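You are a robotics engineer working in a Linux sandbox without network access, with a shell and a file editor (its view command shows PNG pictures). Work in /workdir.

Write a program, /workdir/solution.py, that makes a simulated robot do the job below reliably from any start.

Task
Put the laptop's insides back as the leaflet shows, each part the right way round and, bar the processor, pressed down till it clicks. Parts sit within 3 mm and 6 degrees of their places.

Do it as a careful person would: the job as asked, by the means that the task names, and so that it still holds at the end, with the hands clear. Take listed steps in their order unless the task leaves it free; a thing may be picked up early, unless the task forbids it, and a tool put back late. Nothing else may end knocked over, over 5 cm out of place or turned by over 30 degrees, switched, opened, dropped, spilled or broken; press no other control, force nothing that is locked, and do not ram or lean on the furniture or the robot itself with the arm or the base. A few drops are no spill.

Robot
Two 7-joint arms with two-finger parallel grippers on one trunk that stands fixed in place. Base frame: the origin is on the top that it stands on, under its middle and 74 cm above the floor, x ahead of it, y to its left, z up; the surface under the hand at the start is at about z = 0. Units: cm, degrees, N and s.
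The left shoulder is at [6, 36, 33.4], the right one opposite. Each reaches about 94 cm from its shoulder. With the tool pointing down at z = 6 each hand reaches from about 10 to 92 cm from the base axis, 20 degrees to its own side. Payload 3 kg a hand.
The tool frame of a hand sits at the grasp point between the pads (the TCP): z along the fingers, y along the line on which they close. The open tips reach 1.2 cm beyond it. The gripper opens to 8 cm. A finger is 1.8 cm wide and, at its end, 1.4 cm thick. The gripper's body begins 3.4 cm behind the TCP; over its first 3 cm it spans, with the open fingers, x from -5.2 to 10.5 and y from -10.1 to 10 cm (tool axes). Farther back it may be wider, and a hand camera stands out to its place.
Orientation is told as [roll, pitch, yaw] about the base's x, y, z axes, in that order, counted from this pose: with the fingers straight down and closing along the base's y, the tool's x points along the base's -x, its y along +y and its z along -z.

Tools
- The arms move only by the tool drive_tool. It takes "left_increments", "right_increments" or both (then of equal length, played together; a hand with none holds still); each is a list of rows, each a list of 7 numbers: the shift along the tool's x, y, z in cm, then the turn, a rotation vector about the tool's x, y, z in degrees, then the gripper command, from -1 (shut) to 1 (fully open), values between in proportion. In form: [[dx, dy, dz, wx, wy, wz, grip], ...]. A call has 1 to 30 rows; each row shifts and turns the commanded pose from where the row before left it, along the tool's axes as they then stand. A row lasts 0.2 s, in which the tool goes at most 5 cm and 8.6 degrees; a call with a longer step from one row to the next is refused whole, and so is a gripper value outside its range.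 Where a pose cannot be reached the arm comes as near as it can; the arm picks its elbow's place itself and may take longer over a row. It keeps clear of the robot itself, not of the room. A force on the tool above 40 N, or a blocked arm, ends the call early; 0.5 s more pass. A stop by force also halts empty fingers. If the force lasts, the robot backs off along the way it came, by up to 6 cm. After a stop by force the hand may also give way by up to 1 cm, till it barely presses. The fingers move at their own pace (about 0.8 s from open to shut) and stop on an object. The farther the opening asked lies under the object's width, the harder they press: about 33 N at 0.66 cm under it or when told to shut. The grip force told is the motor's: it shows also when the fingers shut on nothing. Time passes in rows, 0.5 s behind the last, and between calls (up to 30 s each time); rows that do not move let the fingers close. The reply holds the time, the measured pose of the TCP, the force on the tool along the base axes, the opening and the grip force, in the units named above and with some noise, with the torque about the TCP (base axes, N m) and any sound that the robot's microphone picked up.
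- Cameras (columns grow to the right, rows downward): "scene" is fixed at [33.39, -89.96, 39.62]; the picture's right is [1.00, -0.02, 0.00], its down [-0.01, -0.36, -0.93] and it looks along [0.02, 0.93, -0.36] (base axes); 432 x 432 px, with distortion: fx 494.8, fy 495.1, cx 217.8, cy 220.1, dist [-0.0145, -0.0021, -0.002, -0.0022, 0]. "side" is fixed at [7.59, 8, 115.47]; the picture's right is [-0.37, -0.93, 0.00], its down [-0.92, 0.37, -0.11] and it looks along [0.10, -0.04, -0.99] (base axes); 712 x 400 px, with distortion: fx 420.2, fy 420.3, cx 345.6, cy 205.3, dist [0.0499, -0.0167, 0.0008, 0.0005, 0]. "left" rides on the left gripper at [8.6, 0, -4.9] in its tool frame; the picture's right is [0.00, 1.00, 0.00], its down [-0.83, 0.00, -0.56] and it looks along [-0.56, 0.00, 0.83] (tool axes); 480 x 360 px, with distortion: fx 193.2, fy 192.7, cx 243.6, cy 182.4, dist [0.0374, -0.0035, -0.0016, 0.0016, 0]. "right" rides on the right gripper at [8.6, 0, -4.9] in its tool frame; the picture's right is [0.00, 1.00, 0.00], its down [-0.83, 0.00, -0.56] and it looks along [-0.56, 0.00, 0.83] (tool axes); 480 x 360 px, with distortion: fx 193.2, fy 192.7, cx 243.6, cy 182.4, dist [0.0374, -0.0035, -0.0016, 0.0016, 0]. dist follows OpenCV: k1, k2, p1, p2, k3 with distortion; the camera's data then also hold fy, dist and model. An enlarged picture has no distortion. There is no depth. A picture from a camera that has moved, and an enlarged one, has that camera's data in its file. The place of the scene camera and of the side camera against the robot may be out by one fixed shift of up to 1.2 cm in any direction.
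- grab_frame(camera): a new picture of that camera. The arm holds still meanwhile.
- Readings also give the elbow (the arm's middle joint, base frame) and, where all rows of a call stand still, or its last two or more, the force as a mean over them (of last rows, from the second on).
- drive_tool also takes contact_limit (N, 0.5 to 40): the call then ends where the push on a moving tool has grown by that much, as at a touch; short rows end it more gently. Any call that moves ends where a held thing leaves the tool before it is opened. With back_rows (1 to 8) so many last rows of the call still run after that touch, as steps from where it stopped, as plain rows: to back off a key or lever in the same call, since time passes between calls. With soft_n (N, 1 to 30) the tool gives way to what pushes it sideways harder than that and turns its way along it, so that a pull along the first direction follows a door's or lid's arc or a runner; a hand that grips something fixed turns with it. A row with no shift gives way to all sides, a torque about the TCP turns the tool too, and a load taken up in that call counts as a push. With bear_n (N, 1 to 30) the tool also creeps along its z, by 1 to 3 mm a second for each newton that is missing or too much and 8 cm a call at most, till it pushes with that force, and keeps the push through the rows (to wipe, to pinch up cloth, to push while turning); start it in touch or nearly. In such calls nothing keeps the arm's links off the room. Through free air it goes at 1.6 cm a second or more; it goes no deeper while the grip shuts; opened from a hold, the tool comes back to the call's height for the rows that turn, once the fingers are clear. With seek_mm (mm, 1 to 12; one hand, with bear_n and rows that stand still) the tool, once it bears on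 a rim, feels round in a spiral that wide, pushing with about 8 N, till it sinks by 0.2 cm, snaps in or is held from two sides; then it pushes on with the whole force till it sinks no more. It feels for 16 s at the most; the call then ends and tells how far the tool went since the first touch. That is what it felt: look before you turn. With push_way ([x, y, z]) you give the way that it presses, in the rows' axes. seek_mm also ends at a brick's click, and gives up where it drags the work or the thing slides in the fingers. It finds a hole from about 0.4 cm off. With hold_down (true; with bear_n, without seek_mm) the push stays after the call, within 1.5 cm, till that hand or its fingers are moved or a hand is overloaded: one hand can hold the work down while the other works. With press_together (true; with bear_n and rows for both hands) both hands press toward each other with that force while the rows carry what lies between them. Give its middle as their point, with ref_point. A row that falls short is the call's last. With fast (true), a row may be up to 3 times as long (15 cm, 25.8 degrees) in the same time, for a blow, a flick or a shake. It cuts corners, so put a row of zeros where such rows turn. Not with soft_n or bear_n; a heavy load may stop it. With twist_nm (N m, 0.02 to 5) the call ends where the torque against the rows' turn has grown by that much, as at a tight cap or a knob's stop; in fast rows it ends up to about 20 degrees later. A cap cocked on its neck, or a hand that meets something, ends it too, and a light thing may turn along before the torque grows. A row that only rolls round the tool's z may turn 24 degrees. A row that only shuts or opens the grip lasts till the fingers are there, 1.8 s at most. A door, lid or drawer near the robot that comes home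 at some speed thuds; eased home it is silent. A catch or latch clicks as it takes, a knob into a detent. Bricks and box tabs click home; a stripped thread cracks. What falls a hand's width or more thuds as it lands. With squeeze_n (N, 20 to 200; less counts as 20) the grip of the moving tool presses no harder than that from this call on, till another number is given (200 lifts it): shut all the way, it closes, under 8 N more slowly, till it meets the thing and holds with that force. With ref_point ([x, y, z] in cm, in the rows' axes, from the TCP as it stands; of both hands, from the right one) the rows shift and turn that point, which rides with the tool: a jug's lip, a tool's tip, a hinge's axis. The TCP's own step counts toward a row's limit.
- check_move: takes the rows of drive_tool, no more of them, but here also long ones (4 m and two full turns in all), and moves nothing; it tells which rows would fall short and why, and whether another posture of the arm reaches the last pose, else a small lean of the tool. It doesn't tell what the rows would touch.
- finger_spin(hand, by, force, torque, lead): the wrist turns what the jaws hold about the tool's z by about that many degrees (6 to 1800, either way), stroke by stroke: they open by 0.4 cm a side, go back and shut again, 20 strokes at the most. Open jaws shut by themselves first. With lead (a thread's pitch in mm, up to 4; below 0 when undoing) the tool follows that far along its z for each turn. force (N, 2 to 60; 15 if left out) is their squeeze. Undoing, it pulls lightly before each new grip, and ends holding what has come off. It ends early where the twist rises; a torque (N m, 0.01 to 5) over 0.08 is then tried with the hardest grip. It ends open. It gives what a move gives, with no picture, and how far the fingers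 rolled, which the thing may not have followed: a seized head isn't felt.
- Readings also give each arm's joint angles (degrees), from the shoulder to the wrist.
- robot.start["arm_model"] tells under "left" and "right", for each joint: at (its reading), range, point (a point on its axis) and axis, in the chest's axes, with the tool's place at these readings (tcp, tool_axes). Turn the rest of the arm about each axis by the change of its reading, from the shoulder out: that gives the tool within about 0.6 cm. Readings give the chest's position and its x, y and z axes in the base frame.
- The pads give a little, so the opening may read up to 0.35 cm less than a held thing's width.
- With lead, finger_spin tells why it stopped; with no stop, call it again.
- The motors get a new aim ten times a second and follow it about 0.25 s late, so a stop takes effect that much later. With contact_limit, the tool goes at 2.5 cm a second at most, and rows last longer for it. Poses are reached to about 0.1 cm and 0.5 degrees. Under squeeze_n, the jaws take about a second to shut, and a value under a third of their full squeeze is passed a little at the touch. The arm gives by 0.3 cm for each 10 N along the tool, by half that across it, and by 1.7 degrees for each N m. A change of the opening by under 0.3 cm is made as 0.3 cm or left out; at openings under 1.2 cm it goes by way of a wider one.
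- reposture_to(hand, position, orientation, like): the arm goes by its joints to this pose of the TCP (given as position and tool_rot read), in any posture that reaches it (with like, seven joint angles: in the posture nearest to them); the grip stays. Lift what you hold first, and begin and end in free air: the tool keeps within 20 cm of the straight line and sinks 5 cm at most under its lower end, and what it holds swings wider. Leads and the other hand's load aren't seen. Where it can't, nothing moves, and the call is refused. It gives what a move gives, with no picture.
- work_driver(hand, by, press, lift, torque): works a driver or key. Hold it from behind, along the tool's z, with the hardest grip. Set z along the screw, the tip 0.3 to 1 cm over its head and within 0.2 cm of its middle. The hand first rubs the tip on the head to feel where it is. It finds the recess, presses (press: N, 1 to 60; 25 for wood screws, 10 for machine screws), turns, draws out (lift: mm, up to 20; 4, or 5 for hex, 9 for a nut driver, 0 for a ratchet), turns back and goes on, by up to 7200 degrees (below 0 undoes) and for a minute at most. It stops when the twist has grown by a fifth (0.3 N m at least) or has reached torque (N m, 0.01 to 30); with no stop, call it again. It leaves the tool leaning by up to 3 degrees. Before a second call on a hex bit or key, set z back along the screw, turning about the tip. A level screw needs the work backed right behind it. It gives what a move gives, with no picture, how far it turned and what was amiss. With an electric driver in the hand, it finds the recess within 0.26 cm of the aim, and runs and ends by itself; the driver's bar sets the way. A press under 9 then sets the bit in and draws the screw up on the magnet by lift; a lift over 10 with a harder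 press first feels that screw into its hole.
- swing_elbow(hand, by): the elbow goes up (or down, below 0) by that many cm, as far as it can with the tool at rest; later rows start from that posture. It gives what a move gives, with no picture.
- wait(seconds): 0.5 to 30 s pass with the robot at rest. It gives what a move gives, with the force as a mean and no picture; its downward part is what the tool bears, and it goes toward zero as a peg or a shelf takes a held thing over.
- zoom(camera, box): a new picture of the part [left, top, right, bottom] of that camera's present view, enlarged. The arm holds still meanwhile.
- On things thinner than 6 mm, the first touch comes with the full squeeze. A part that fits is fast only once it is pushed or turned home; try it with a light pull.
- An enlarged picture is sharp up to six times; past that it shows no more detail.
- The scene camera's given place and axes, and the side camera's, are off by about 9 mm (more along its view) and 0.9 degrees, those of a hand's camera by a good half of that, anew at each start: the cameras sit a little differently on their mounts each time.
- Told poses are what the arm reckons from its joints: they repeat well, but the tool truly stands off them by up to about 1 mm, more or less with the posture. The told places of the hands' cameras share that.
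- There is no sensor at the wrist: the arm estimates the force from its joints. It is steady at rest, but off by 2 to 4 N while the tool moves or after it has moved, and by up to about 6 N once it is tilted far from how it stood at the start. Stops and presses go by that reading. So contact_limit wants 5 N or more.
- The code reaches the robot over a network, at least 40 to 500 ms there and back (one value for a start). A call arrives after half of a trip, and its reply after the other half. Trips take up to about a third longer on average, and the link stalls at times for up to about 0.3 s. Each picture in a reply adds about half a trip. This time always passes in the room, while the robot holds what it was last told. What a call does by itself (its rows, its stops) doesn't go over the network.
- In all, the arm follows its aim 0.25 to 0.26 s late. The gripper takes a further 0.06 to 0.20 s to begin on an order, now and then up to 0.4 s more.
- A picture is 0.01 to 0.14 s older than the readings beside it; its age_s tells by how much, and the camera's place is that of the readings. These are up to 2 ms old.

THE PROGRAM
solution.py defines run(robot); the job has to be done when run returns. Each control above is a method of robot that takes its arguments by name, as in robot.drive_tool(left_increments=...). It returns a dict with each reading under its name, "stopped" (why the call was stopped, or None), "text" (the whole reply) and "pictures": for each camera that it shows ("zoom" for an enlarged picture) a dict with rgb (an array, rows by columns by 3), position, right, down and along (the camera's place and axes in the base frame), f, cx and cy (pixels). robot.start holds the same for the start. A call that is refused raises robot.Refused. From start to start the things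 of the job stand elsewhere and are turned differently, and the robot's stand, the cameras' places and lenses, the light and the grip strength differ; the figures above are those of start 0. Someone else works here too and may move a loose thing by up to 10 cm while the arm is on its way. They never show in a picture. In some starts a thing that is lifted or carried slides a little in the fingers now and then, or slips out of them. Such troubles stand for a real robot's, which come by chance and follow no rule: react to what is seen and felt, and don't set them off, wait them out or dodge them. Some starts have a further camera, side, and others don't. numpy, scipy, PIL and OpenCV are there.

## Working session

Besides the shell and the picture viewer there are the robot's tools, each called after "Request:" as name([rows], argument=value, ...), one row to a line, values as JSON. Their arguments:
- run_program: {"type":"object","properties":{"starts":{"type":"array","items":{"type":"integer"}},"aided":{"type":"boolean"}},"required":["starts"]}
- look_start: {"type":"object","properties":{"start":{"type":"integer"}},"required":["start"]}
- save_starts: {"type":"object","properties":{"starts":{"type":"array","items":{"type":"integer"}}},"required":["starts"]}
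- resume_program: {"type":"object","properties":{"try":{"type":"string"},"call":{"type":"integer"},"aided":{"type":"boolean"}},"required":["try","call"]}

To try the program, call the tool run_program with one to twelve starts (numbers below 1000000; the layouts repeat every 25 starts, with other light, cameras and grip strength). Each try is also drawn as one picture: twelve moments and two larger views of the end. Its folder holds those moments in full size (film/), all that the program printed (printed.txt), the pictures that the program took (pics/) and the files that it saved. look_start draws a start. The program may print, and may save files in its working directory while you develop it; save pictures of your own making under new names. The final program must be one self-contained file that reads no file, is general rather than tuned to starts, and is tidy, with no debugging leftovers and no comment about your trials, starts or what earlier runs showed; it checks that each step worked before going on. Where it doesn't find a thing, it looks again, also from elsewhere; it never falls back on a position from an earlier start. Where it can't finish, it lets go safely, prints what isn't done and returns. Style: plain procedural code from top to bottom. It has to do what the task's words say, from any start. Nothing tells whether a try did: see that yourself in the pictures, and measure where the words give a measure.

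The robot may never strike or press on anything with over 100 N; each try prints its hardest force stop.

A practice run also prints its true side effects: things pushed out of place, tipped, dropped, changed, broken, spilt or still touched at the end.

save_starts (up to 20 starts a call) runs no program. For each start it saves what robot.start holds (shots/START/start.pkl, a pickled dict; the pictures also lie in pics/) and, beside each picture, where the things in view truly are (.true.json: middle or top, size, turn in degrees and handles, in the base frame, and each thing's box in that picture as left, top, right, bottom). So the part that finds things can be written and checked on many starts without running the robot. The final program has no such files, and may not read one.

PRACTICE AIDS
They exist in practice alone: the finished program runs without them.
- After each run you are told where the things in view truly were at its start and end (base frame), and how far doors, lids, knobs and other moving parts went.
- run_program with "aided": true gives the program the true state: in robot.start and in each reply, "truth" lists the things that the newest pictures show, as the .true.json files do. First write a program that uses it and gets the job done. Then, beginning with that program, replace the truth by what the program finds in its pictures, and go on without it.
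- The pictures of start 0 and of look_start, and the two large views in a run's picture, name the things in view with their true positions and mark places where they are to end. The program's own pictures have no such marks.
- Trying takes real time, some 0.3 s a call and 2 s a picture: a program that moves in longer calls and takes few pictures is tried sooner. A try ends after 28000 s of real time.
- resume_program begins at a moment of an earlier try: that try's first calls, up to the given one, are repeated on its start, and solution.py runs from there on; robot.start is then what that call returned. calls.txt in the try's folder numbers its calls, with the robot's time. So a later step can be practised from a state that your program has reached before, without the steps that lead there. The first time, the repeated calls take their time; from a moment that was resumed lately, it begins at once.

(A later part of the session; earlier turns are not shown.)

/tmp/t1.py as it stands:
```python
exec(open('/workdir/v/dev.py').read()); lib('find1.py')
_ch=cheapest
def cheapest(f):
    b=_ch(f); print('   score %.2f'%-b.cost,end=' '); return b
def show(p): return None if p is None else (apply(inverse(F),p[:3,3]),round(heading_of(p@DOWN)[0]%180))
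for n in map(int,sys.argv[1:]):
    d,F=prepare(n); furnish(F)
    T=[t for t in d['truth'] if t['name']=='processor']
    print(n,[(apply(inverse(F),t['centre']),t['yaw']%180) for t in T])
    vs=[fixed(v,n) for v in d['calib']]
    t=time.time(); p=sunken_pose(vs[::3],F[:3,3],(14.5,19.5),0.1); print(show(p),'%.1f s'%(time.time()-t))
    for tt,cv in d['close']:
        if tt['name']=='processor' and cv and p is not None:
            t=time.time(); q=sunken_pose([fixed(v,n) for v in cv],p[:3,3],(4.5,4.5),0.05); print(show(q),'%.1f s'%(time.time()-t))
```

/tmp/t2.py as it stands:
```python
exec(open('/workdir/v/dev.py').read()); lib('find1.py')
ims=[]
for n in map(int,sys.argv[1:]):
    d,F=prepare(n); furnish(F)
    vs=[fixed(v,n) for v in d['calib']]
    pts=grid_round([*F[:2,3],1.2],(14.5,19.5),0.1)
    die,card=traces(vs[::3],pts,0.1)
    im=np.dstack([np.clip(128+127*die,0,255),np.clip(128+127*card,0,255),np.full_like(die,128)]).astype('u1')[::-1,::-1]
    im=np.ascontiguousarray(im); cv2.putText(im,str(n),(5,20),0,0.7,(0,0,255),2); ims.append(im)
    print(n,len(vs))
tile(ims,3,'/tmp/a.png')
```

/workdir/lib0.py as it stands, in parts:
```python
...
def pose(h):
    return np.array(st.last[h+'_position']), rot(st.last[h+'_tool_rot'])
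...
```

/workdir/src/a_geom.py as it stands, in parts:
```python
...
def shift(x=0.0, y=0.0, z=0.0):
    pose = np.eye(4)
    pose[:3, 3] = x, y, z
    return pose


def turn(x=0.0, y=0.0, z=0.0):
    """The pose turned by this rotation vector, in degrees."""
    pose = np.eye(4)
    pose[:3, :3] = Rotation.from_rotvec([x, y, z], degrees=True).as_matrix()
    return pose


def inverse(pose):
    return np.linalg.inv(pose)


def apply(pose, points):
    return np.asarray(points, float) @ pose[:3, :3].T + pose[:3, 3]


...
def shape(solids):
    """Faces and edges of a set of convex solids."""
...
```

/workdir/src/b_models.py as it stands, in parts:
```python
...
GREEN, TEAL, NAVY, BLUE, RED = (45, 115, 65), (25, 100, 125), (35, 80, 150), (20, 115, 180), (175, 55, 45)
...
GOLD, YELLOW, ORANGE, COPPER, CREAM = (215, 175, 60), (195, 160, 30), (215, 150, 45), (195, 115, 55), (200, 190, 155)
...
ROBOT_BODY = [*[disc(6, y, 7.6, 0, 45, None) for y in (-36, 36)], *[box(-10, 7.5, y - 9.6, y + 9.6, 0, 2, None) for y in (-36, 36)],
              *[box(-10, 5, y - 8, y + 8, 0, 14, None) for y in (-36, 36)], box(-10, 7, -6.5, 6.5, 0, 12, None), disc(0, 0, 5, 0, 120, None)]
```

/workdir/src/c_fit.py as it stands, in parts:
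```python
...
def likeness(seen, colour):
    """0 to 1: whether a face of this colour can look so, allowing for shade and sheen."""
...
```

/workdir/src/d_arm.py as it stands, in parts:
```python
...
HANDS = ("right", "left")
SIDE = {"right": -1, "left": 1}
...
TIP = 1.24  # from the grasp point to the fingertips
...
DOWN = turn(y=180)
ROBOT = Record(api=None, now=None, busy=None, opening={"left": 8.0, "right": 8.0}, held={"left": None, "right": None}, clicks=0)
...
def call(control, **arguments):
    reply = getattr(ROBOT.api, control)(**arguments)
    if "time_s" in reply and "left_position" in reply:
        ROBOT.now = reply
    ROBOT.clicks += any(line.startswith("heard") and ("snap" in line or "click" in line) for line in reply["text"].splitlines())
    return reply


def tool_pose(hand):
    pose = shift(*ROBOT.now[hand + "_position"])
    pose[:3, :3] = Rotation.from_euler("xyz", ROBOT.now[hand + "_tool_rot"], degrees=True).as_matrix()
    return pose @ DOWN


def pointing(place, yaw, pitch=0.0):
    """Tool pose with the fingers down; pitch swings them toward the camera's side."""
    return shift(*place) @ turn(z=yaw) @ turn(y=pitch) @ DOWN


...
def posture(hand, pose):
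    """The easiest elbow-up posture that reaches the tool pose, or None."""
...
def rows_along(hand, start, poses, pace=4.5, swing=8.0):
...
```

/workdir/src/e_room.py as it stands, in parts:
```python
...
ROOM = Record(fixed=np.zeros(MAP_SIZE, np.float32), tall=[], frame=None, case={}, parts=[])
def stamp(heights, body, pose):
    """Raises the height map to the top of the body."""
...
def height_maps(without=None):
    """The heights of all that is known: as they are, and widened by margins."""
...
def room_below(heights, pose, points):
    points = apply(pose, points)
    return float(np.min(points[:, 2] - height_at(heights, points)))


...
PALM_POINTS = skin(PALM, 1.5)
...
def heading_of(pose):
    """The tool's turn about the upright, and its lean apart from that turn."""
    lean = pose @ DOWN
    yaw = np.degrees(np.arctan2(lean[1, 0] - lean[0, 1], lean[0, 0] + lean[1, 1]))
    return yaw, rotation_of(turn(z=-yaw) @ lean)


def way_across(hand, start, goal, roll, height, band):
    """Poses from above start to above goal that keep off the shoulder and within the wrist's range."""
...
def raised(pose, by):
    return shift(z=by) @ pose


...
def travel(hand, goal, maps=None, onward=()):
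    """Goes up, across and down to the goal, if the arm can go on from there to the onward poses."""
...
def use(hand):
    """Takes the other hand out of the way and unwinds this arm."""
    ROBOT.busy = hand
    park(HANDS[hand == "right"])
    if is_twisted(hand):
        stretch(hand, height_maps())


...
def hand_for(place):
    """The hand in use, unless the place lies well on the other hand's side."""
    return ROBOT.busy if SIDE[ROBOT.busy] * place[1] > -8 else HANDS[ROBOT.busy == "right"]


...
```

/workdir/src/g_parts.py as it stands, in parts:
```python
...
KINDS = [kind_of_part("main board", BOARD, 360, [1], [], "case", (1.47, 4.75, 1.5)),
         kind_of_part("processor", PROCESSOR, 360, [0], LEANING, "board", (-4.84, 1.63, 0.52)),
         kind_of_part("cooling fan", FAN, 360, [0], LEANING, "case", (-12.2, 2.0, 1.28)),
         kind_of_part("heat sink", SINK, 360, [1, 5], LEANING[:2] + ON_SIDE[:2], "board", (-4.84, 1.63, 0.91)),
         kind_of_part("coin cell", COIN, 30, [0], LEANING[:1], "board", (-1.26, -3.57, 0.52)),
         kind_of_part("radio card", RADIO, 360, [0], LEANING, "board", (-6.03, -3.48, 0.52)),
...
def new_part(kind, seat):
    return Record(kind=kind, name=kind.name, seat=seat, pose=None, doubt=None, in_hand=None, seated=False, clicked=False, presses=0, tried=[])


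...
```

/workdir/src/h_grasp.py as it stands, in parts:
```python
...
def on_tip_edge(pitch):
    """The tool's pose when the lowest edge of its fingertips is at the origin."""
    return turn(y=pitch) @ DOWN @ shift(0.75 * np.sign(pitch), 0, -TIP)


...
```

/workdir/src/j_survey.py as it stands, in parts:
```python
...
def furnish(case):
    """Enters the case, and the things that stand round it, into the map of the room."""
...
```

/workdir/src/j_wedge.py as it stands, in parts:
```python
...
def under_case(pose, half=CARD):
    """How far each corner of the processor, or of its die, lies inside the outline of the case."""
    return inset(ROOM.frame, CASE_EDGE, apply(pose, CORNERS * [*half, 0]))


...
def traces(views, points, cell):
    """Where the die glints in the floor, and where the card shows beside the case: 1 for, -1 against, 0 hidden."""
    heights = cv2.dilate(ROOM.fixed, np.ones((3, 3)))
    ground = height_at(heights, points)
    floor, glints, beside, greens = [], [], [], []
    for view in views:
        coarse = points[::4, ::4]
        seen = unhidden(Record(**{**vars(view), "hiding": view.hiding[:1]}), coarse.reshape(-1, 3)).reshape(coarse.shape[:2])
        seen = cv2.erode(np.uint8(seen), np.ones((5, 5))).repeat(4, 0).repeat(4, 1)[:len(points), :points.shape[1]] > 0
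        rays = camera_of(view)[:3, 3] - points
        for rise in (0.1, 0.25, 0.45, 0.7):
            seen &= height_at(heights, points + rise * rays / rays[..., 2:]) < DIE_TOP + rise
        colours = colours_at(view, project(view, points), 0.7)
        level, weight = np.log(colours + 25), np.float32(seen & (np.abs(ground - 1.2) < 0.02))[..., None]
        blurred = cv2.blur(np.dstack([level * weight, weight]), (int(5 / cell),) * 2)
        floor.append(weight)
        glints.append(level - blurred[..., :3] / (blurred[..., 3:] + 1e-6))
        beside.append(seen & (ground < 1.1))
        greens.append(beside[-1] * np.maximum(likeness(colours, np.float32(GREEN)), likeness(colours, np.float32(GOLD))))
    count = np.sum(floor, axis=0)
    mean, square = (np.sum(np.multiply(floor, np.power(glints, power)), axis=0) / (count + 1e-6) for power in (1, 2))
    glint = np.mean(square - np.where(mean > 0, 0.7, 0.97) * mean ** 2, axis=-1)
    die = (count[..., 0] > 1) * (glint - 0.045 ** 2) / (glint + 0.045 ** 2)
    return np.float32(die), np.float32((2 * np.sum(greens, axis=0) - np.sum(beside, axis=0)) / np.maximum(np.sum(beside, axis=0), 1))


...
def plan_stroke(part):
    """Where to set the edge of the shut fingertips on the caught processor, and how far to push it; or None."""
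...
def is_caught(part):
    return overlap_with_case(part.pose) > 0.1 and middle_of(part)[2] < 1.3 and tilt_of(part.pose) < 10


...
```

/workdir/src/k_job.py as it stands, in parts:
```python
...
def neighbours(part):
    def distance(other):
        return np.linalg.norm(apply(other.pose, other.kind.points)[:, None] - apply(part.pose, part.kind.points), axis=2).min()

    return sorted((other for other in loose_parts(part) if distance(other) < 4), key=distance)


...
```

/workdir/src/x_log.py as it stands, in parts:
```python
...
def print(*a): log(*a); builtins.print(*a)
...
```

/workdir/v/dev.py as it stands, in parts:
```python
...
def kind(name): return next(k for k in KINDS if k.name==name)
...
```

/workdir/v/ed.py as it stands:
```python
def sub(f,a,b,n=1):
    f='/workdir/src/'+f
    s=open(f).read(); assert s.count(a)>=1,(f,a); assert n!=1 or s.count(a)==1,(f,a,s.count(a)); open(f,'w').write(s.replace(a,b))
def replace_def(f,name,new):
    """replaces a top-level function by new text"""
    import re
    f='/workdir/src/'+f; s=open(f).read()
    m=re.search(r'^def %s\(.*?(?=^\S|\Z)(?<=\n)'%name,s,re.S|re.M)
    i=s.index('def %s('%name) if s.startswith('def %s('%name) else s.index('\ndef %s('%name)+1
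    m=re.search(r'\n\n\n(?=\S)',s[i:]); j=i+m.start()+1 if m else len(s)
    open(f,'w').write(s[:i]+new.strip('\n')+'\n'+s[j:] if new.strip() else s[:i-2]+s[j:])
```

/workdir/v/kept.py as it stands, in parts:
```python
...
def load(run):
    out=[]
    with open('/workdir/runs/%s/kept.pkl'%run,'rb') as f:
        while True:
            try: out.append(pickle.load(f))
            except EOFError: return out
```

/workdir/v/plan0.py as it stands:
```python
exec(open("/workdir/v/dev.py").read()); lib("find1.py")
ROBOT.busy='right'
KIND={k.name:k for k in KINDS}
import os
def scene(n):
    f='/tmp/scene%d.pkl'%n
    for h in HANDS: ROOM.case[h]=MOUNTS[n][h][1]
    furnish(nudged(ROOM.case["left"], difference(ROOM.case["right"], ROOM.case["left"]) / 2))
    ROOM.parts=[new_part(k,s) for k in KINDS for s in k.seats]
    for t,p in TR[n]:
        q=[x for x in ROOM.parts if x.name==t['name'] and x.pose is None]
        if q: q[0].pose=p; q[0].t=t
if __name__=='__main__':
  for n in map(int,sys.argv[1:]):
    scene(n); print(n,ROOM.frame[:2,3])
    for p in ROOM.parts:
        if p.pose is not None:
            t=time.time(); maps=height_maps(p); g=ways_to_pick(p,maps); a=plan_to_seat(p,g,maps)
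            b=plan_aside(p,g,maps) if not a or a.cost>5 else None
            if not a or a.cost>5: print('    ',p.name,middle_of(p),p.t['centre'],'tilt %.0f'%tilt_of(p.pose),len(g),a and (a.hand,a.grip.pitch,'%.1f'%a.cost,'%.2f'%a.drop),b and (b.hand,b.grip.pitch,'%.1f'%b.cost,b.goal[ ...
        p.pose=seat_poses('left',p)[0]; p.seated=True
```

View /tmp/a.png

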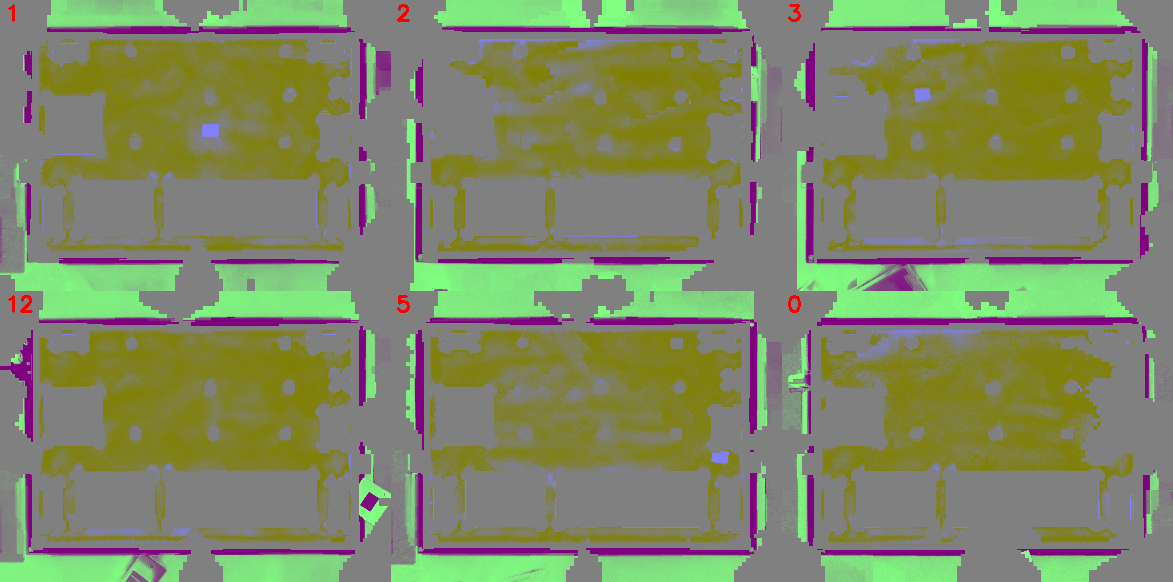

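```bash
cd /workdir && python3 - <<'E'
import sys; sys.path.insert(0,'v')
from ed import *
sub('j_wedge.py','''        beside.append(seen & (ground < 1.1))
        greens.append(beside[-1] * np.maximum(likeness(colours, np.float32(GREEN)), likeness(colours, np.float32(GOLD))))
''','''        red, green, blue = np.moveaxis(level, -1, 0)
        beside.append(seen & (ground < 1.1) & (red - blue < 0.6))
        greens.append(beside[-1] * np.clip((green - np.maximum(red, blue)) / 0.12 - 0.3, 0, 1))
''')
E
export OMP_NUM_THREADS=1 OPENBLAS_NUM_THREADS=1; python3 /tmp/t2.py 1 2 3 12 5 0; python3 /tmp/t1.py 1 2 3 5 12 0 6 10 14 21 22 23
```

```text
1 64
2 40
3 40
12 64
5 64
0 32
1 [(array([1.5 , 1.47, 1.1 ]), 0.0)]
   score 1.80 (array([1.5 , 1.5 , 0.84]), 0) 1.2 s
   score 1.67 (array([1.5 , 1.6 , 0.84]), 0) 0.7 s
2 []
   score 1.59 (array([15.3 ,  5.9 ,  0.84]), 102) 1.0 s
   score 2.71 (array([15.4 ,  6.05,  0.84]), 96) 0.7 s
3 []
   score 1.47 (array([-5.5 ,  5.1 ,  0.84]), 6) 0.9 s
   score 1.49 (array([-5.55,  5.15,  0.84]), 6) 0.7 s
5 [(array([13.36, -2.04,  1.1 ]), 171.0)]
   score 1.49 (array([13.4 , -2.  ,  0.84]), 174) 1.2 s
   score 1.51 (array([13.35, -2.  ,  0.84]), 171) 0.7 s
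12 [(array([17.46, -6.56,  1.1 ]), 58.0)]
   score 6.02 (array([17.4 , -6.5 ,  0.84]), 54) 1.2 s
   score 7.73 (array([17.5 , -6.5 ,  0.84]), 57) 0.7 s
0 [(array([  4.02, -13.5 ,   0.8 ]), 111.0)]
   score 0.55 (array([  4.  , -13.5 ,   0.84]), 18) 0.9 s
   score 7.71 (array([  4.1 , -13.45,   0.84]), 114) 0.7 s
6 [(array([  7.13, -13.83,   0.8 ]), 130.0)]
   score 6.06 (array([  7.  , -13.6 ,   0.84]), 132) 0.9 s
   score 8.11 (array([  7.1 , -13.8 ,   0.84]), 132) 0.7 s
10 [(array([  9.18, -18.44,   0.2 ]), 148.0)]
   score 0.25 None 1.2 s
14 [(array([39.61,  0.89,  0.7 ]), 170.0)]
   score 0.27 None 1.1 s
21 [(array([ 10.25, -30.64,   0.2 ]), 94.0)]
   score 1.18 (array([-1.1 , -9.8 ,  0.84]), 78) 1.2 s
   score 0.00 None 0.7 s
22 [(array([ -4.4 , -16.92,   0.2 ]), 2.0)]
   score 0.35 (array([-1.2 , -9.3 ,  0.84]), 0) 1.1 s
   score 0.00 None 0.7 s
23 [(array([26.16, 13.65,  0.9 ]), 107.0)]
   score 0.10 None 1.1 s
```

View /tmp/a.png

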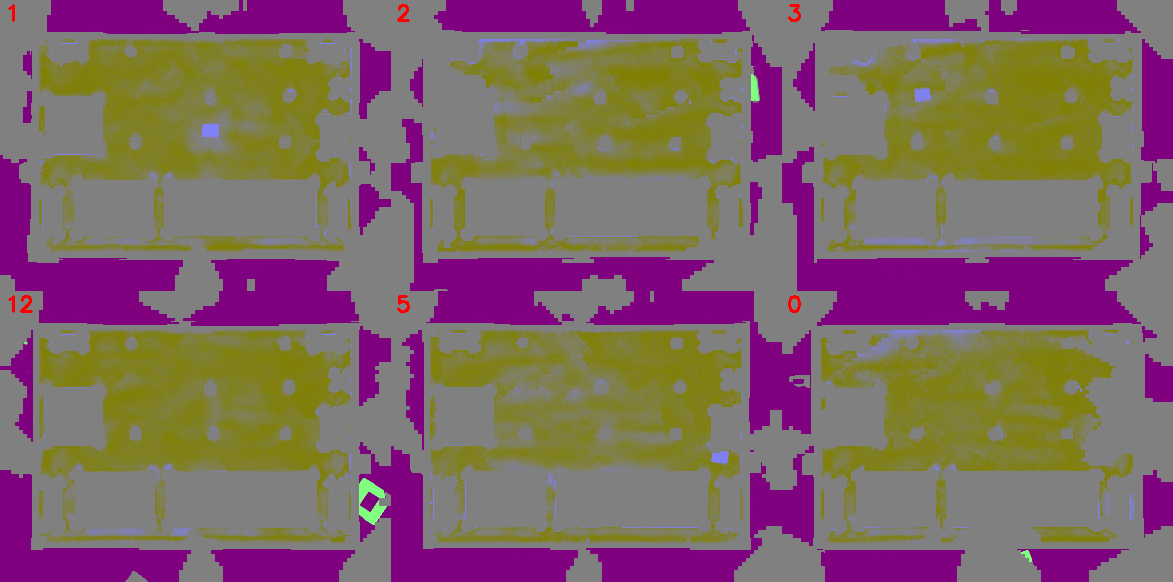

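```bash
cd /workdir && cat > /tmp/t3.py <<'E'
exec(open('/workdir/v/plan0.py').read().split("if __name__")[0])
import json
W={}
for n in range(25):
    for f in glob.glob('/workdir/shots/%d/**/*.true.json'%n,recursive=True):
        t=json.load(open(f)); t=t if isinstance(t,list) else t.get('things',t)
        for x in t:
            if isinstance(x,dict) and x.get('name')=='processor': W[n]=x
print({n:(x.get('centre'),x.get('yaw')) for n,x in W.items()})
E
export OMP_NUM_THREADS=1 OPENBLAS_NUM_THREADS=1; python3 /tmp/t3.py; ls shots | head -50; python3 -c "
import pickle
L=pickle.load(open('/workdir/v/layouts.pkl','rb')); print(type(L), list(L)[:3]); print(L[9] if isinstance(L,dict) else L[0])" | cut -c1-1500
```

```text
{0: ([22.9, -0.1, 0.8], -69.0), 1: ([37.9, -2.5, 1.1], 0.0), 2: ([42.4, -31.4, 1.0], 97.0), 3: ([41.5, -10.5, 1.1], 5.0), 4: ([25.6, -20.7, 1.1], -116.0), 5: ([34.4, -19.4, 1.1], 171.0), 6: ([22.6, -23.1, 0.8], -50.0), 7: ([53.1, -38.4, 0.3], -61.0), 8: ([34.5, -11.6, 1.1], 153.0), 9: ([41.8, 11.4, 1.1], -125.0), 10: ([18.0, -5.1, 0.2], 148.0), 11: ([50.6, -18.6, 0.2], -99.0), 12: ([29.9, -13.5, 1.1], 58.0), 13: ([15.4, -24.5, 0.2], 74.0), 14: ([37.3, -55.6, 0.7], -10.0), 15: ([34.5, -4.7, 1.1], -131.0), 16: ([41.6, -30.8, 1.0], -103.0), 17: ([24.7, -25.2, 1.1], -156.0), 18: ([28.5, -24.4, 0.9], 5.0), 19: ([40.3, -0.9, 1.1], 61.0), 20: ([34.1, -17.0, 1.1], -78.0), 21: ([5.8, -16.3, 0.2], 94.0), 22: ([19.5, -11.6, 0.2], 2.0), 23: ([50.0, -42.2, 0.9], -73.0), 24: ([31.0, -32.7, 1.1], 77.0)}
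0
1
10
11
12
13
14
15
16
17
18
19
2
20
21
22
23
24
25
26
3
4
5
50
51
6
7
8
9
<class 'dict'> [0, 1, 2]
[{'name': 'processor', 'centre': [41.8, 11.4, 1.1], 'size': [3.5, 3.5, 0.4], 'yaw': -125.0, 'tilt': 0, 'foot_top_z': [0.9, 1.2]}, {'name': 'main board', 'centre': [45.9, 33.5, 1.7], 'size': [17.0, 10.5, 1.8], 'yaw': -90.0, 'tilt': 0, 'foot_top_z': [0.8, 2.6], 'box': [73, 41, 220, 128]}, {'name': 'cooling fan', 'centre': [21.8, 34.6, 1.1], 'size': [5.6, 5.6, 1.1], 'yaw': 158.0, 'tilt': 9, 'foot_top_z': [0.0, 2.2]}, {'name': 'hard drive', 'centre': [44.1, 52.3, 0.4], 'size': [7.8, 5.4, 0.8], 'yaw': -131.0, 'tilt': 0, 'foot_top_z': [0.0, 0.8], 'box': [257, 31, 326, 111]}, {'name': 'flat battery', 'centre': [51.2, -36.0, 0.7], 'size': [15.0, 5.4, 0.9], 'yaw': -118.0, 'tilt': 0, 'foot_top_z': [0.2, 1.1]}, {'name': 'speaker', 'centre': [40.0, -18.9, 1.1], 'size': [1.8, 4.8, 1.1], 'yaw': -90.0, 'tilt': 24, 'foot_top_z': [0.2, 1.9]}, {'name': 'speaker', 'centre': [38.9, -22.7, 1.4], 'size': [1.8, 4.8, 1.1], 'yaw': -90.0, 'tilt': 0, 'foot_top_z': [0.8, 1.9]}, {'name': 'lid hinge', 'centre': [41.0, -46.2, 0.6], 'size': [3.2, 1.4, 1.2], 'yaw': -173.0, 'tilt': 0, 'foot_top_z': [0.0, 1.3]}, {'name': 'lid hinge', 'centre': [34.5, -15.0, 0.8], 'size': [3.2, 1.4, 1.2], 'yaw': -92.0, 'tilt': 0, 'foot_top_z': [0.2, 1.5]}, {'name': 'power jack', 'centre': [31.1, 51.0, 0.6], 'size': [1.6, 1.4, 1.2], 'yaw': -22.0, 'tilt': 0, 'foot_top_z': [0.0, 1.2]}, {'name': 'port board', 'centre': [36.2, -30.1, 1.0], 'size': [2.8, 4.0, 1.0], 'yaw': -75.0, 'tilt': 10, 'foot_top_z': [0.2, 1.9]}, {'name': 'memory
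```

```bash
cd /workdir && cat > v/wedge0.py <<'E'
exec(open('/workdir/v/plan0.py').read().split("if __name__")[0])
LAY=pickle.load(open('/workdir/v/layouts.pkl','rb'))
def rough_scene(n):
    c=[t for t in LAY[n] if t['name'] not in KIND]
    cs=[t for t in c if 'laptop' in t['name'] or 'case' in t['name']]
    F=shift(*cs[0]['centre'][:2])@turn(z=-90)
    for h in HANDS: ROOM.case[h]=F
    furnish(F); ROOM.parts=[new_part(k,s) for k in KINDS for s in k.seats]
    for t in LAY[n]:
        q=[x for x in ROOM.parts if x.name==t['name'] and x.pose is None]
        if q: q[0].pose=shift(*t['centre'])@turn(z=t['yaw'])@shift(*-q[0].kind.middle)
    return F
def fake(h,tool):
    ROBOT.now[h+'_position']=tool[:3,3]; ROBOT.now[h+'_tool_rot']=Rotation.from_matrix((tool@DOWN)[:3,:3]).as_euler('xyz',degrees=True)
if __name__=='__main__':
  for n in map(int,sys.argv[1:]):
    F=rough_scene(n); p=ROOM.parts[1]; p.pose[2,3]=SUNKEN; ROBOT.now={}
    for h in HANDS: fake(h,pointing((36,0,20),0))
    ROBOT.busy=hand_for(p.pose[:3,3])
    print('L',n,F[:2,3],apply(inverse(F),p.pose[:3,3]),[o.name for o in neighbours(p)]); tot=0
    for i in range(25):
        if not is_caught(p): print('   FREE total %.1f'%tot); break
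        t=time.time(); pl=plan_stroke(p)
        if pl is None: print('   NO PLAN %.1fs'%(time.time()-t),under_case(p.pose),under_case(p.pose,DIE)); break
        loc=apply(inverse(F),pl.tool[:3,3]+TIP*pl.tool[:3,2]); y,lean=heading_of(pl.tool)
        print('   ',apply(inverse(F),p.pose[:3,3])[:2],'step',(pl.step@F[:3,:3])[:2],'tip',loc,pl.hand,'yaw %.0f pitch %.0f cost %.1f  %.1fs'%(y,lean[1],pl.cost,time.time()-t))
        ROBOT.busy=pl.hand; fake(pl.hand,pl.tool); p.pose=shift(*pl.step*(1-SLIP))@p.pose; tot+=np.linalg.norm(pl.step)
E
python3 -c "
import pickle
L=pickle.load(open('/workdir/v/layouts.pkl','rb')); print(set(t['name'] for n in L for t in L[n]))"
export OMP_NUM_THREADS=1 OPENBLAS_NUM_THREADS=1; timeout 500 python3 v/wedge0.py 9 1 2
```

```text
{'lid hinge', 'hard drive', 'power jack', 'memory stick', 'flat battery', 'radio card', 'cooling fan', 'processor', 'main board', 'speaker', 'heat sink', 'port board', 'coin cell'}Traceback (most recent call last):
  File "/workdir/v/wedge0.py", line 17, in <module>
    F=rough_scene(n); p=ROOM.parts[1]; p.pose[2,3]=SUNKEN; ROBOT.now={}
  File "/workdir/v/wedge0.py", line 6, in rough_scene
    F=shift(*cs[0]['centre'][:2])@turn(z=-90)
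             ~~^^^
IndexError: list index out of range
```

```bash
cd /workdir && python3 - <<'E'
import glob,json
for n in range(25):
    s=set()
    for f in glob.glob('shots/%d/**/*.true.json'%n,recursive=True):
        t=json.load(open(f))
        if n==0 and not s: print(type(t), list(t)[:5] if isinstance(t,dict) else t[0])
        for x in (t if isinstance(t,list) else t.get('things',[])):
            if isinstance(x,dict) and x['name'] not in ('lid hinge', 'hard drive', 'power jack', 'memory stick', 'flat battery', 'radio card', 'cooling fan', 'processor', 'main board', 'speaker', 'heat sink', 'port board', 'coin cell'): s.add((x['name'],tuple(x.get('centre',x.get('top',[])))))
    print(n,sorted(s)[:4])
E
```

```text
<class 'dict'> ['time_s', 'things']
<class 'dict'> ['time_s', 'things']
<class 'dict'> ['time_s', 'things']
<class 'dict'> ['time_s', 'things']
0 []
1 []
2 []
3 []
4 []
5 []
6 []
7 []
8 []
9 []
10 []
11 []
12 []
13 []
14 []
15 []
16 []
17 []
18 []
19 []
20 []
21 []
22 []
23 []
24 []
```

```bash
cd /workdir && python3 - <<'E'
s=open('v/wedge0.py').read()
s=s.replace('''    c=[t for t in LAY[n] if t['name'] not in KIND]
    cs=[t for t in c if 'laptop' in t['name'] or 'case' in t['name']]
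    F=shift(*cs[0]['centre'][:2])@turn(z=-90)
''','''    F=shift(36.4,{1:-1,2:-16,3:-16,5:-6,9:4,16:-16,17:-16,20:-16,8:-1,15:4,19:-1,4:-6,12:4,24:-16}[n])@turn(z=-90)
''')
open('v/wedge0.py','w').write(s)
E
export OMP_NUM_THREADS=1 OPENBLAS_NUM_THREADS=1; timeout 550 python3 v/wedge0.py 9 1 2 > /tmp/w1.txt 2>&1 & timeout 550 python3 v/wedge0.py 12 17 5 > /tmp/w2.txt 2>&1; wait; cat /tmp/w1.txt /tmp/w2.txt
```

```text
L 9 [36.4  4. ] [-7.4   5.4   0.84] []
    [-7.4  5.4] step [-0.52  1.93] tip [-7.4   5.94  1.33] left yaw 0 pitch -8 cost 1.1  0.7s
    [-7.81  6.95] step [-1.    1.73] tip [-7.29  6.22  1.33] left yaw 45 pitch 8 cost 1.1  0.7s
    [-8.61  8.33] step [0.  1.3] tip [-8.61  7.49  1.33] left yaw 0 pitch 8 cost 1.1  0.7s
    [-8.61  9.37] step [0.  0.5] tip [-8.81 12.11  1.24] left yaw 0 pitch -8 cost 2.2  0.9s
    [-8.61  9.77] step [0.  0.5] tip [-8.71 12.11  1.24] left yaw 0 pitch -8 cost 1.0  1.1s
    [-8.61 10.17] step [0.  0.5] tip [-8.71 12.11  1.24] left yaw 0 pitch -8 cost 0.7  1.1s
    [-8.61 10.57] step [0.  0.5] tip [-8.61 12.11  1.24] left yaw 0 pitch -8 cost 0.6  1.2s
    [-8.61 10.97] step [0.  0.5] tip [-8.61 12.11  1.24] left yaw 0 pitch -8 cost 0.6  1.0s
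    [-8.61 11.37] step [0.  0.5] tip [-8.61 12.11  1.24] left yaw 0 pitch -8 cost 0.5  0.9s
    [-8.61 11.77] step [0.  0.5] tip [-8.61 12.11  1.24] left yaw 0 pitch -8 cost 0.5  1.0s
    [-8.61 12.17] step [0.  0.5] tip [-8.61 12.11  1.24] left yaw 0 pitch -8 cost 0.6  0.8s
    [-8.61 12.57] step [0.  0.5] tip [-8.61 12.11  1.24] left yaw 0 pitch -8 cost 0.6  0.8s
    [-8.61 12.97] step [0.  0.5] tip [-8.51 12.11  1.24] left yaw 0 pitch -8 cost 0.8  0.6s
   FREE total 10.3
L 1 [36.4 -1. ] [1.5  1.5  0.84] []
    [1.5 1.5] step [-1.41  1.41] tip [1.7  2.04 1.33] left yaw 0 pitch -8 cost 0.9  0.6s
    [0.37 2.63] step [-2.25  3.9 ] tip [0.47 1.49 1.33] left yaw 0 pitch 8 cost 1.5  0.5s
    [-1.43  5.75] step [0.  4.5] tip [-1.43  4.51  1.33] left yaw 0 pitch 8 cost 1.4  0.4s
    [-1.43  9.35] step [0.  0.8] tip [-1.43  8.41  1.33] left yaw 0 pitch 8 cost 0.8  1.2s
    [-1.43  9.99] step [0.  0.5] tip [-1.43 12.13  1.24] left yaw 0 pitch -8 cost 0.9  1.2s
    [-1.43 10.39] step [0.  0.5] tip [-1.43 12.13  1.24] left yaw 0 pitch -8 cost 0.5  1.2s
    [-1.43 10.79] step [0.  0.5] tip [-1.43 12.13  1.24] left yaw 0 pitch -8 cost 0.5  1.2s
    [-1.43 11.19] step [0.  0.5] tip [-1.43 12.13  1.24] left yaw 0 pitch -8 cost 0.6  1.0s
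    [-1.43 11.59] step [0.  0.5] tip [-1.43 12.13  1.24] left yaw 0 pitch -8 cost 0.6  1.0s
    [-1.43 11.99] step [0.  0.5] tip [-1.43 12.13  1.24] left yaw 0 pitch -8 cost 0.6  0.8s
    [-1.43 12.39] step [0.  0.5] tip [-1.43 12.13  1.24] left yaw 0 pitch -8 cost 0.6  0.8s
   FREE total 15.3
L 2 [ 36.4 -16. ] [15.4   6.    0.84] ['flat battery', 'speaker']
    [15.4  6. ] step [ 0.69 -0.4 ] tip [17.14  5.1   1.24] right yaw 90 pitch 8 cost 1.6  0.5s
    [15.95  5.68] step [ 0.48 -0.13] tip [17.4   5.48  1.24] right yaw 90 pitch 8 cost 0.9  0.6s
    [16.34  5.58] step [0.69 0.4 ] tip [17.18  5.68  1.24] right yaw 90 pitch 8 cost 0.9  0.5s
    [16.89  5.9 ] step [0.77 0.21] tip [17.14  5.8   1.24] right yaw 90 pitch 8 cost 0.9  0.3s
    [17.51  6.06] step [0.69 0.4 ] tip [17.16  5.36  1.24] right yaw 90 pitch 8 cost 0.9  0.3s
   FREE total 3.7
L 12 [36.4  4. ] [17.5  -6.5   0.84] ['memory stick']
    [17.5 -6.5] step [ 0.77 -0.21] tip [17.14 -5.9   1.24] right yaw 90 pitch 8 cost 1.9  0.4s
    [18.12 -6.67] step [0.77 0.21] tip [17.16 -7.07  1.24] right yaw 90 pitch 8 cost 1.8  0.3s
   FREE total 1.6
L 17 [ 36.4 -16. ] [  9.2  -11.7    0.84] []
    [  9.2 -11.7] step [-0.  -0.5] tip [  9.2  -12.14   1.24] left yaw 0 pitch 8 cost 4.1  0.5s
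    [  9.2 -12.1] step [-0.  -0.5] tip [  9.2  -12.14   1.24] left yaw 0 pitch 8 cost 2.1  0.4s
    [  9.2 -12.5] step [-0.  -0.5] tip [  9.2  -12.14   1.24] left yaw 0 pitch 8 cost 2.1  0.4s
    [  9.2 -12.9] step [-0.  -0.5] tip [  9.4  -12.14   1.24] left yaw 0 pitch 8 cost 2.3  0.3s
   FREE total 2.0
L 5 [36.4 -6. ] [13.4  -2.    0.84] []
    [13.4 -2. ] step [-0.57 -0.57] tip [13.3  -2.69  1.69] right yaw 0 pitch 38 cost 2.4  0.4s
    [12.95 -2.45] step [-1.93  0.52] tip [13.15 -3.14  1.69] right yaw 0 pitch 38 cost 2.1  0.4s
    [11.4  -2.04] step [-0.69  0.4 ] tip [11.6  -2.73  1.51] right yaw 0 pitch 22 cost 1.5  0.5s
    [10.85 -1.72] step [0. 3.] tip [10.16 -2.31  1.51] right yaw -45 pitch 22 cost 2.2  0.5s
    [10.85  0.68] step [-0.34  1.26] tip [10.26  0.19  1.51] right yaw -45 pitch 22 cost 1.4  0.5s
    [10.58  1.69] step [-2.6  1.5] tip [10.19  1.19  1.51] right yaw -45 pitch 22 cost 1.5  0.6s
    [8.5  2.89] step [-2.12  2.12] tip [8.07 2.36 1.33] right yaw -45 pitch 8 cost 1.1  0.7s
    [6.8  4.58] step [0.  4.5] tip [6.6  3.44 1.33] right yaw 0 pitch 8 cost 1.8  0.4s
    [6.8  8.18] step [0. 2.] tip [6.7  7.24 1.33] right yaw 0 pitch 8 cost 0.8  0.6s
    [6.8  9.78] step [0.  0.5] tip [ 6.2  12.13  1.24] right yaw 0 pitch -8 cost 1.9  1.1s
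    [ 6.8  10.18] step [0.  0.5] tip [ 6.8  12.13  1.24] right yaw 0 pitch -8 cost 0.6  1.1s
    [ 6.8  10.58] step [0.  0.5] tip [ 6.8  12.13  1.24] right yaw 0 pitch -8 cost 0.6  1.2s
    [ 6.8  10.98] step [0.  0.5] tip [ 6.8  12.13  1.24] right yaw 0 pitch -8 cost 0.6  1.0s
    [ 6.8  11.38] step [0.  0.5] tip [ 6.8  12.13  1.24] right yaw 0 pitch -8 cost 0.5  1.0s
    [ 6.8  11.78] step [0.  0.5] tip [ 6.8  12.13  1.24] right yaw 0 pitch -8 cost 0.5  1.0s
    [ 6.8  12.18] step [0.  0.5] tip [ 6.8  12.13  1.24] right yaw 0 pitch -8 cost 0.6  0.8s
    [ 6.8  12.58] step [0.  0.5] tip [ 6.8  12.13  1.24] right yaw 0 pitch -8 cost 0.6  0.8s
   FREE total 24.4
```

```bash
cd /workdir && grep -h "check" runs/028_start*/log.txt | cut -c1-150 | sed 's/[0-9]\+/N/g' | sort | uniq -c | sort -rn | head -20; grep -n "PROCESSOR" -A42 runs/028_start6/log.txt | cut -c1-170 | head -70; ls runs/028_start6; grep -h check_move runs/028_start6/calls.txt | head -3 | cut -c1-400
```

```text
    241      check row N: the arm would meet the robot's body; short by N.N cm and N.N degrees; no clear posture reaches the las
     47      check row N: the arm would meet the other arm; short by N.N cm and N.N degrees; no clear posture reaches the last p
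     43      check row N: the arm would meet the robot's body; short by N.N cm and N.N degrees; another posture of the arm reach
      4      check row N: the arm would meet the other arm; short by N.N cm and N.N degrees; another posture of the arm reaches 
      1      check row N: the arm would meet the robot's body; short by N.N cm and N.N degrees; another posture of the arm reac
33:PROCESSOR [153 216s]
34-   recognise [159 220s] 2 views cpu 1 [ 22.71 -23.03   0.48] yaw -50 tilt 14
35-  examine [159 220s] processor right True [ 22.66 -23.03   0.65] yaw -50 tilt 14 ev 0.34 
36-  plan [159 220s] processor left ASIDE [36.   14.02  0.2 ] yaw -90 tilt 0 w 3.50 [ 0.  -0.5  0.3] pitch -12 depth 0.20 drop 0.00 spread 0.7 cost 3.2
37-   TROUBLE [164 234s] the processor is no longer where it was
38-   recognise [173 249s] 2 views cpu 1 None
39-  examine [173 249s] processor right False False False 
40-   recognise [176 252s] 1 views cpu 1 
41-      processor [ 16.9  -28.9    0.17] yaw -61 tilt 3
42-  examine [182 257s] processor right True [ 16.9  -28.9    0.17] yaw -61 tilt 2 ev 0.76 
43-  plan [182 257s] processor left ASIDE [36.   14.02  0.2 ] yaw -90 tilt 0 w 3.50 [0.  0.5 0.3] pitch -12 depth 0.14 drop 0.00 spread 0.9 cost 3.7
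44-     check row 26: the arm would meet the robot's body; short by 1.8 cm and 3.0 degrees; no clear posture reaches the las
45-     check row 27: the arm would meet the robot's body; short by 1.3 cm and 0.0 degrees; no clear posture reaches the las
46-     check row 27: the arm would meet the robot's body; short by 1.3 cm and 0.0 degrees; no clear posture reaches the las
47-     check row 27: the arm would meet the other arm; short by 3.7 cm and 0.0 degrees; no clear posture reaches the last p
48-     stretch [188 263s] left [-19.0, -29.3, -19.3, 142.1, -10.3, 66.1, 8.0]
49-     check row 21: the arm would meet the robot's body; short by 1.7 cm and 4.0 degrees; no clear posture reaches the las
50-     check row 23: the arm would meet the robot's body; short by 1.4 cm and 0.0 degrees; no clear posture reaches the las
51-     check row 25: the arm would meet the robot's body; short by 1.4 cm and 0.0 degrees; no clear posture reaches the las
52-     check row 27: the arm would meet the other arm; short by 3.7 cm and 0.0 degrees; no clear posture reaches the last p
53-   TROUBLE [195 270s] the left hand has no way to [ 17. -29.   5.]
54-  plan [195 270s] processor left ASIDE [36.   14.02  0.2 ] yaw -90 tilt 0 w 3.50 [0.  0.5 0.3] pitch -12 depth 0.14 drop 0.00 spread 0.9 cost 5.7
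55-     check row 21: the arm would meet the robot's body; short by 1.7 cm and 4.0 degrees; no clear posture reaches the las
56-     check row 23: the arm would meet the robot's body; short by 1.4 cm and 0.0 degrees; no clear posture reaches the las
57-     check row 25: the arm would meet the robot's body; short by 1.4 cm and 0.0 degrees; no clear posture reaches the las
58-     check row 27: the arm would meet the other arm; short by 3.7 cm and 0.0 degrees; no clear posture reaches the last p
59-     stretch [199 270s] left [15.7, -35.3, -2.5, 154.0, -1.4, 61.2, 14.5]
60-     check row 21: the arm would meet the robot's body; short by 1.9 cm and 4.0 degrees; no clear posture reaches the las
61-     check row 23: the arm would meet the robot's body; short by 1.6 cm and 0.0 degrees; no clear posture reaches the las
62-     check row 25: the arm would meet the robot's body; short by 1.6 cm and 0.0 degrees; no clear posture reaches the las
63-     check row 27: the arm would meet the other arm; short by 3.3 cm and 0.0 degrees; no clear posture reaches the last p
64-   TROUBLE [206 275s] the left hand has no way to [ 17. -29.   5.]
65-  plan [206 275s] processor left ASIDE [36.   14.02  0.2 ] yaw -90 tilt 0 w 3.50 [0.  0.5 0.3] pitch -12 depth 0.14 drop 0.00 spread 0.9 cost 8.2
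66-     check row 21: the arm would meet the robot's body; short by 1.9 cm and 4.0 degrees; no clear posture reaches the las
67-     check row 23: the arm would meet the robot's body; short by 1.6 cm and 0.0 degrees; no clear posture reaches the las
68-     check row 25: the arm would meet the robot's body; short by 1.6 cm and 0.0 degrees; no clear posture reaches the las
69-     check row 27: the arm would meet the other arm; short by 3.3 cm and 0.0 degrees; no clear posture reaches the last p
70-     stretch [210 275s] left [15.5, -35.3, -2.1, 154.1, -1.7, 61.1, 14.7]
71-     check row 21: the arm would meet the robot's body; short by 1.7 cm and 4.0 degrees; no clear posture reaches the las
72-     check row 23: the arm would meet the robot's body; short by 1.4 cm and 0.0 degrees; no clear posture reaches the las
73-     check row 25: the arm would meet the robot's body; short by 1.4 cm and 0.0 degrees; no clear posture reaches the las
74-     check row 27: the arm would meet the other arm; short by 3.7 cm and 0.0 degrees; no clear posture reaches the last p
75-   TROUBLE [217 281s] the left hand has no way to [ 17. -29.   5.]
calls.txt
film
film.png
kept.pkl
log.txt
pics
printed.txt
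solution.py
1 0.2 s check_move
3 5.7 s check_move
6 9.5 s check_move
```

```bash
cd /workdir && cat > src/x_body.py <<'E'
import pickle
def run(robot):
    global off_body
    ROBOT.api, ROBOT.now = robot, robot.start
    rng=np.random.default_rng(int(abs(robot.start['left_position'][0])*1000))
    stamp(ROOM.fixed, shape(ROBOT_BODY), np.eye(4)); maps=height_maps(); out=[]
    true_off=off_body
    for hand in HANDS:
        off_body=true_off
        use(hand); travel(hand,pointing((42,15*SIDE[hand],25),0)); n=0
        off_body=lambda p: true_off(p)+4
        while n<200:
            c=[(6,-36),(6,36),(0,0)][rng.integers(3)]; r=rng.uniform(9,24); a=np.radians(rng.uniform(-100,100))
            tip=np.r_[c[0]+r*np.cos(a),c[1]+r*np.sin(a),0.3]
            if tip[0]<2: continue
            tool=shift(*tip)@turn(z=rng.uniform(0,360))@on_tip_edge(rng.choice([0.01,12,-12,24,-24,35,45]))
            st=posture(hand,tool)
            if not st or st.strain>3 or not posture(hand,raised(tool,4)) or room_below(maps.plain,tool,PALM_POINTS)<0.5: continue
            if min(true_off(apply(tool,[(0,-10,-6),(0,10,-6),(11,0,-8)])).min()-4.5,true_off(st.wrist[None])[0]-8)>5: continue
            goal=raised(tool,3.5); way=way_across(hand,tool_pose(hand),goal,st.joints[6],6,(22,52))
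            poses=[*way,goal,tool]
            picked=[poses[i] for i in np.unique(np.round(np.linspace(0,len(poses)-1,30)).astype(int))]
            try: text=call('check_move',**{hand+'_increments':rows_along(hand,tool_pose(hand),picked,400,360)})['text']
            except robot.Refused as e: text='REFUSED '+str(e)
            out.append((hand,tool,picked,text)); n+=1
    pickle.dump(out,open('body.pkl','wb'))
E
v/build body
```

```text
(no output)
```

Request:
run_program(starts=[0,6,10])

```text
start 0: the program ran to its end; ended at 45 s after 408 calls; force stops 0; side effects: none; picture: runs/029_start0/film.png
truly, at the start (base frame, cm): processor middle [22.9, -0.1, 0.8], turned -69.0 degrees; main board middle [55.4, 33.0, 1.4], turned -177.0 degrees; cooling fan middle [24.3, 43.0, 1.2], turned 67.0 degrees; hard drive middle [12.0, 21.6, 0.4], turned -71.0 degrees; flat battery middle [46.4, -33.1, 1.1], turned 103.0 degrees; speaker middle [37.6, -19.4, 0.8], turned -97.0 degrees; speaker middle [38.9, -22.7, 1.4], turned -90.0 degrees; lid hinge middle [29.0, -22.0, 0.8], turned 137.0 degrees; lid hinge middle [39.0, -44.3, 0.6], turned -171.0 degrees; power jack middle [42.0, 20.9, 1.6], turned -178.0 degrees; port board middle [33.3, -31.7, 1.3], turned -97.0 degrees; memory stick middle [24.6, -20.0, 1.0], turned -90.0 degrees; memory stick middle [24.6, -30.2, 1.0], turned -90.0 degrees; radio card middle [31.4, -25.0, 1.0], turned -90.0 degrees; coin cell middle [34.8, -36.7, 0.4], turned -94.0 degrees; heat sink middle [36.2, 52.3, 1.0], turned -142.0 degrees
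truly, at the end (base frame, cm): processor middle [22.9, -0.1, 0.8], turned -69.0 degrees; main board middle [55.4, 33.0, 1.4], turned -177.0 degrees; cooling fan middle [24.3, 43.0, 1.2], turned 67.0 degrees; hard drive middle [12.0, 21.6, 0.4], turned -71.0 degrees; flat battery middle [46.4, -33.1, 1.1], turned 103.0 degrees; speaker middle [37.6, -19.4, 0.8], turned -97.0 degrees; speaker middle [38.9, -22.7, 1.4], turned -90.0 degrees; lid hinge middle [29.0, -22.0, 0.8], turned 137.0 degrees; lid hinge middle [39.0, -44.3, 0.6], turned -171.0 degrees; power jack middle [42.0, 20.9, 1.6], turned -178.0 degrees; port board middle [33.3, -31.7, 1.3], turned -97.0 degrees; memory stick middle [24.6, -20.0, 1.0], turned -90.0 degrees; memory stick middle [24.6, -30.2, 1.0], turned -90.0 degrees; radio card middle [31.4, -25.0, 1.0], turned -90.0 degrees; coin cell middle [34.8, -36.7, 0.4], turned -94.0 degrees; heat sink middle [36.2, 52.3, 1.0], turned -142.0 degrees

start 6: the program ran to its end; ended at 126 s after 408 calls; force stops 0; side effects: none; picture: runs/029_start6/film.png
truly, at the start (base frame, cm): processor middle [22.6, -23.1, 0.8], turned -50.0 degrees; main board middle [48.7, 16.3, 1.7], turned 134.0 degrees; cooling fan middle [24.4, 16.1, 1.4], turned 175.0 degrees; hard drive middle [14.2, -17.3, 0.4], turned -109.0 degrees; flat battery middle [58.6, -46.7, 0.5], turned 96.0 degrees; speaker middle [37.3, -39.2, 1.0], turned -86.0 degrees; speaker middle [38.9, -42.7, 1.4], turned -90.0 degrees; lid hinge middle [50.8, -20.9, 0.6], turned 28.0 degrees; lid hinge middle [8.9, -51.3, 0.6], turned -13.0 degrees; power jack middle [25.1, 23.2, 0.8], turned 85.0 degrees; port board middle [31.4, -51.5, 1.3], turned -90.0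 degrees; memory stick middle [24.6, -40.0, 1.0], turned -90.0 degrees; memory stick middle [24.6, -50.2, 1.0], turned -90.0 degrees; radio card middle [37.7, -49.1, 1.0], turned -115.0 degrees; coin cell middle [28.1, -57.0, 0.4], turned -92.0 degrees; heat sink middle [16.8, 6.9, 1.1], turned 16.0 degrees
truly, at the end (base frame, cm): processor middle [22.6, -23.1, 0.8], turned -50.0 degrees; main board middle [48.7, 16.3, 1.7], turned 134.0 degrees; cooling fan middle [24.4, 16.1, 1.4], turned 175.0 degrees; hard drive middle [14.2, -17.3, 0.4], turned -109.0 degrees; flat battery middle [58.6, -46.7, 0.5], turned 96.0 degrees; speaker middle [37.3, -39.2, 1.0], turned -86.0 degrees; speaker middle [38.9, -42.7, 1.4], turned -90.0 degrees; lid hinge middle [50.8, -20.9, 0.6], turned 28.0 degrees; lid hinge middle [8.9, -51.3, 0.6], turned -13.0 degrees; power jack middle [25.1, 23.2, 0.8], turned 85.0 degrees; port board middle [31.4, -51.5, 1.3], turned -90.0 degrees; memory stick middle [24.6, -40.0, 1.0], turned -90.0 degrees; memory stick middle [24.6, -50.2, 1.0], turned -90.0 degrees; radio card middle [37.7, -49.1, 1.0], turned -115.0 degrees; coin cell middle [28.1, -57.0, 0.4], turned -92.0 degrees; heat sink middle [16.8, 6.9, 1.1], turned 16.0 degrees

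start 10: the program ran to its end; ended at 97 s after 408 calls; force stops 0; side effects: none; picture: runs/029_start10/film.png
truly, at the start (base frame, cm): processor middle [18.0, -5.1, 0.2], turned 148.0 degrees; main board middle [47.8, 42.8, 1.5], turned 11.0 degrees; cooling fan middle [15.6, 19.6, 0.6], turned 45.0 degrees; hard drive middle [30.8, 35.1, 1.0], turned 103.0 degrees; flat battery middle [52.6, -29.2, 1.0], turned -74.0 degrees; speaker middle [39.3, -19.1, 1.1], turned -84.0 degrees; speaker middle [40.4, -22.7, 1.4], turned -91.0 degrees; lid hinge middle [3.0, -12.5, 0.6], turned 122.0 degrees; lid hinge middle [28.8, -14.7, 1.2], turned 81.0 degrees; power jack middle [31.3, 22.4, 0.9], turned 82.0 degrees; port board middle [31.4, -31.5, 1.3], turned -90.0 degrees; memory stick middle [24.6, -20.0, 1.0], turned -90.0 degrees; memory stick middle [24.6, -30.2, 1.0], turned -90.0 degrees; radio card middle [31.5, -23.9, 1.0], turned -92.0 degrees; coin cell middle [39.6, -36.0, 0.4], turned -105.0 degrees; heat sink middle [18.0, 6.7, 1.2], turned 8.0 degrees
truly, at the end (base frame, cm): processor middle [18.0, -5.1, 0.2], turned 148.0 degrees; main board middle [47.8, 42.8, 1.5], turned 11.0 degrees; cooling fan middle [15.6, 19.6, 0.6], turned 45.0 degrees; hard drive middle [30.8, 35.1, 1.0], turned 103.0 degrees; flat battery middle [52.6, -29.2, 1.0], turned -74.0 degrees; speaker middle [39.3, -19.1, 1.1], turned -84.0 degrees; speaker middle [40.4, -22.7, 1.4], turned -91.0 degrees; lid hinge middle [3.0, -12.5, 0.6], turned 122.0 degrees; lid hinge middle [28.8, -14.7, 1.2], turned 81.0 degrees; power jack middle [31.3, 22.4, 0.9], turned 82.0 degrees; port board middle [31.4, -31.5, 1.3], turned -90.0 degrees; memory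 stick middle [24.6, -20.0, 1.0], turned -90.0 degrees; memory stick middle [24.6, -30.2, 1.0], turned -90.0 degrees; radio card middle [31.5, -23.9, 1.0], turned -92.0 degrees; coin cell middle [39.6, -36.0, 0.4], turned -105.0 degrees; heat sink middle [18.0, 6.7, 1.2], turned 8.0 degrees
```

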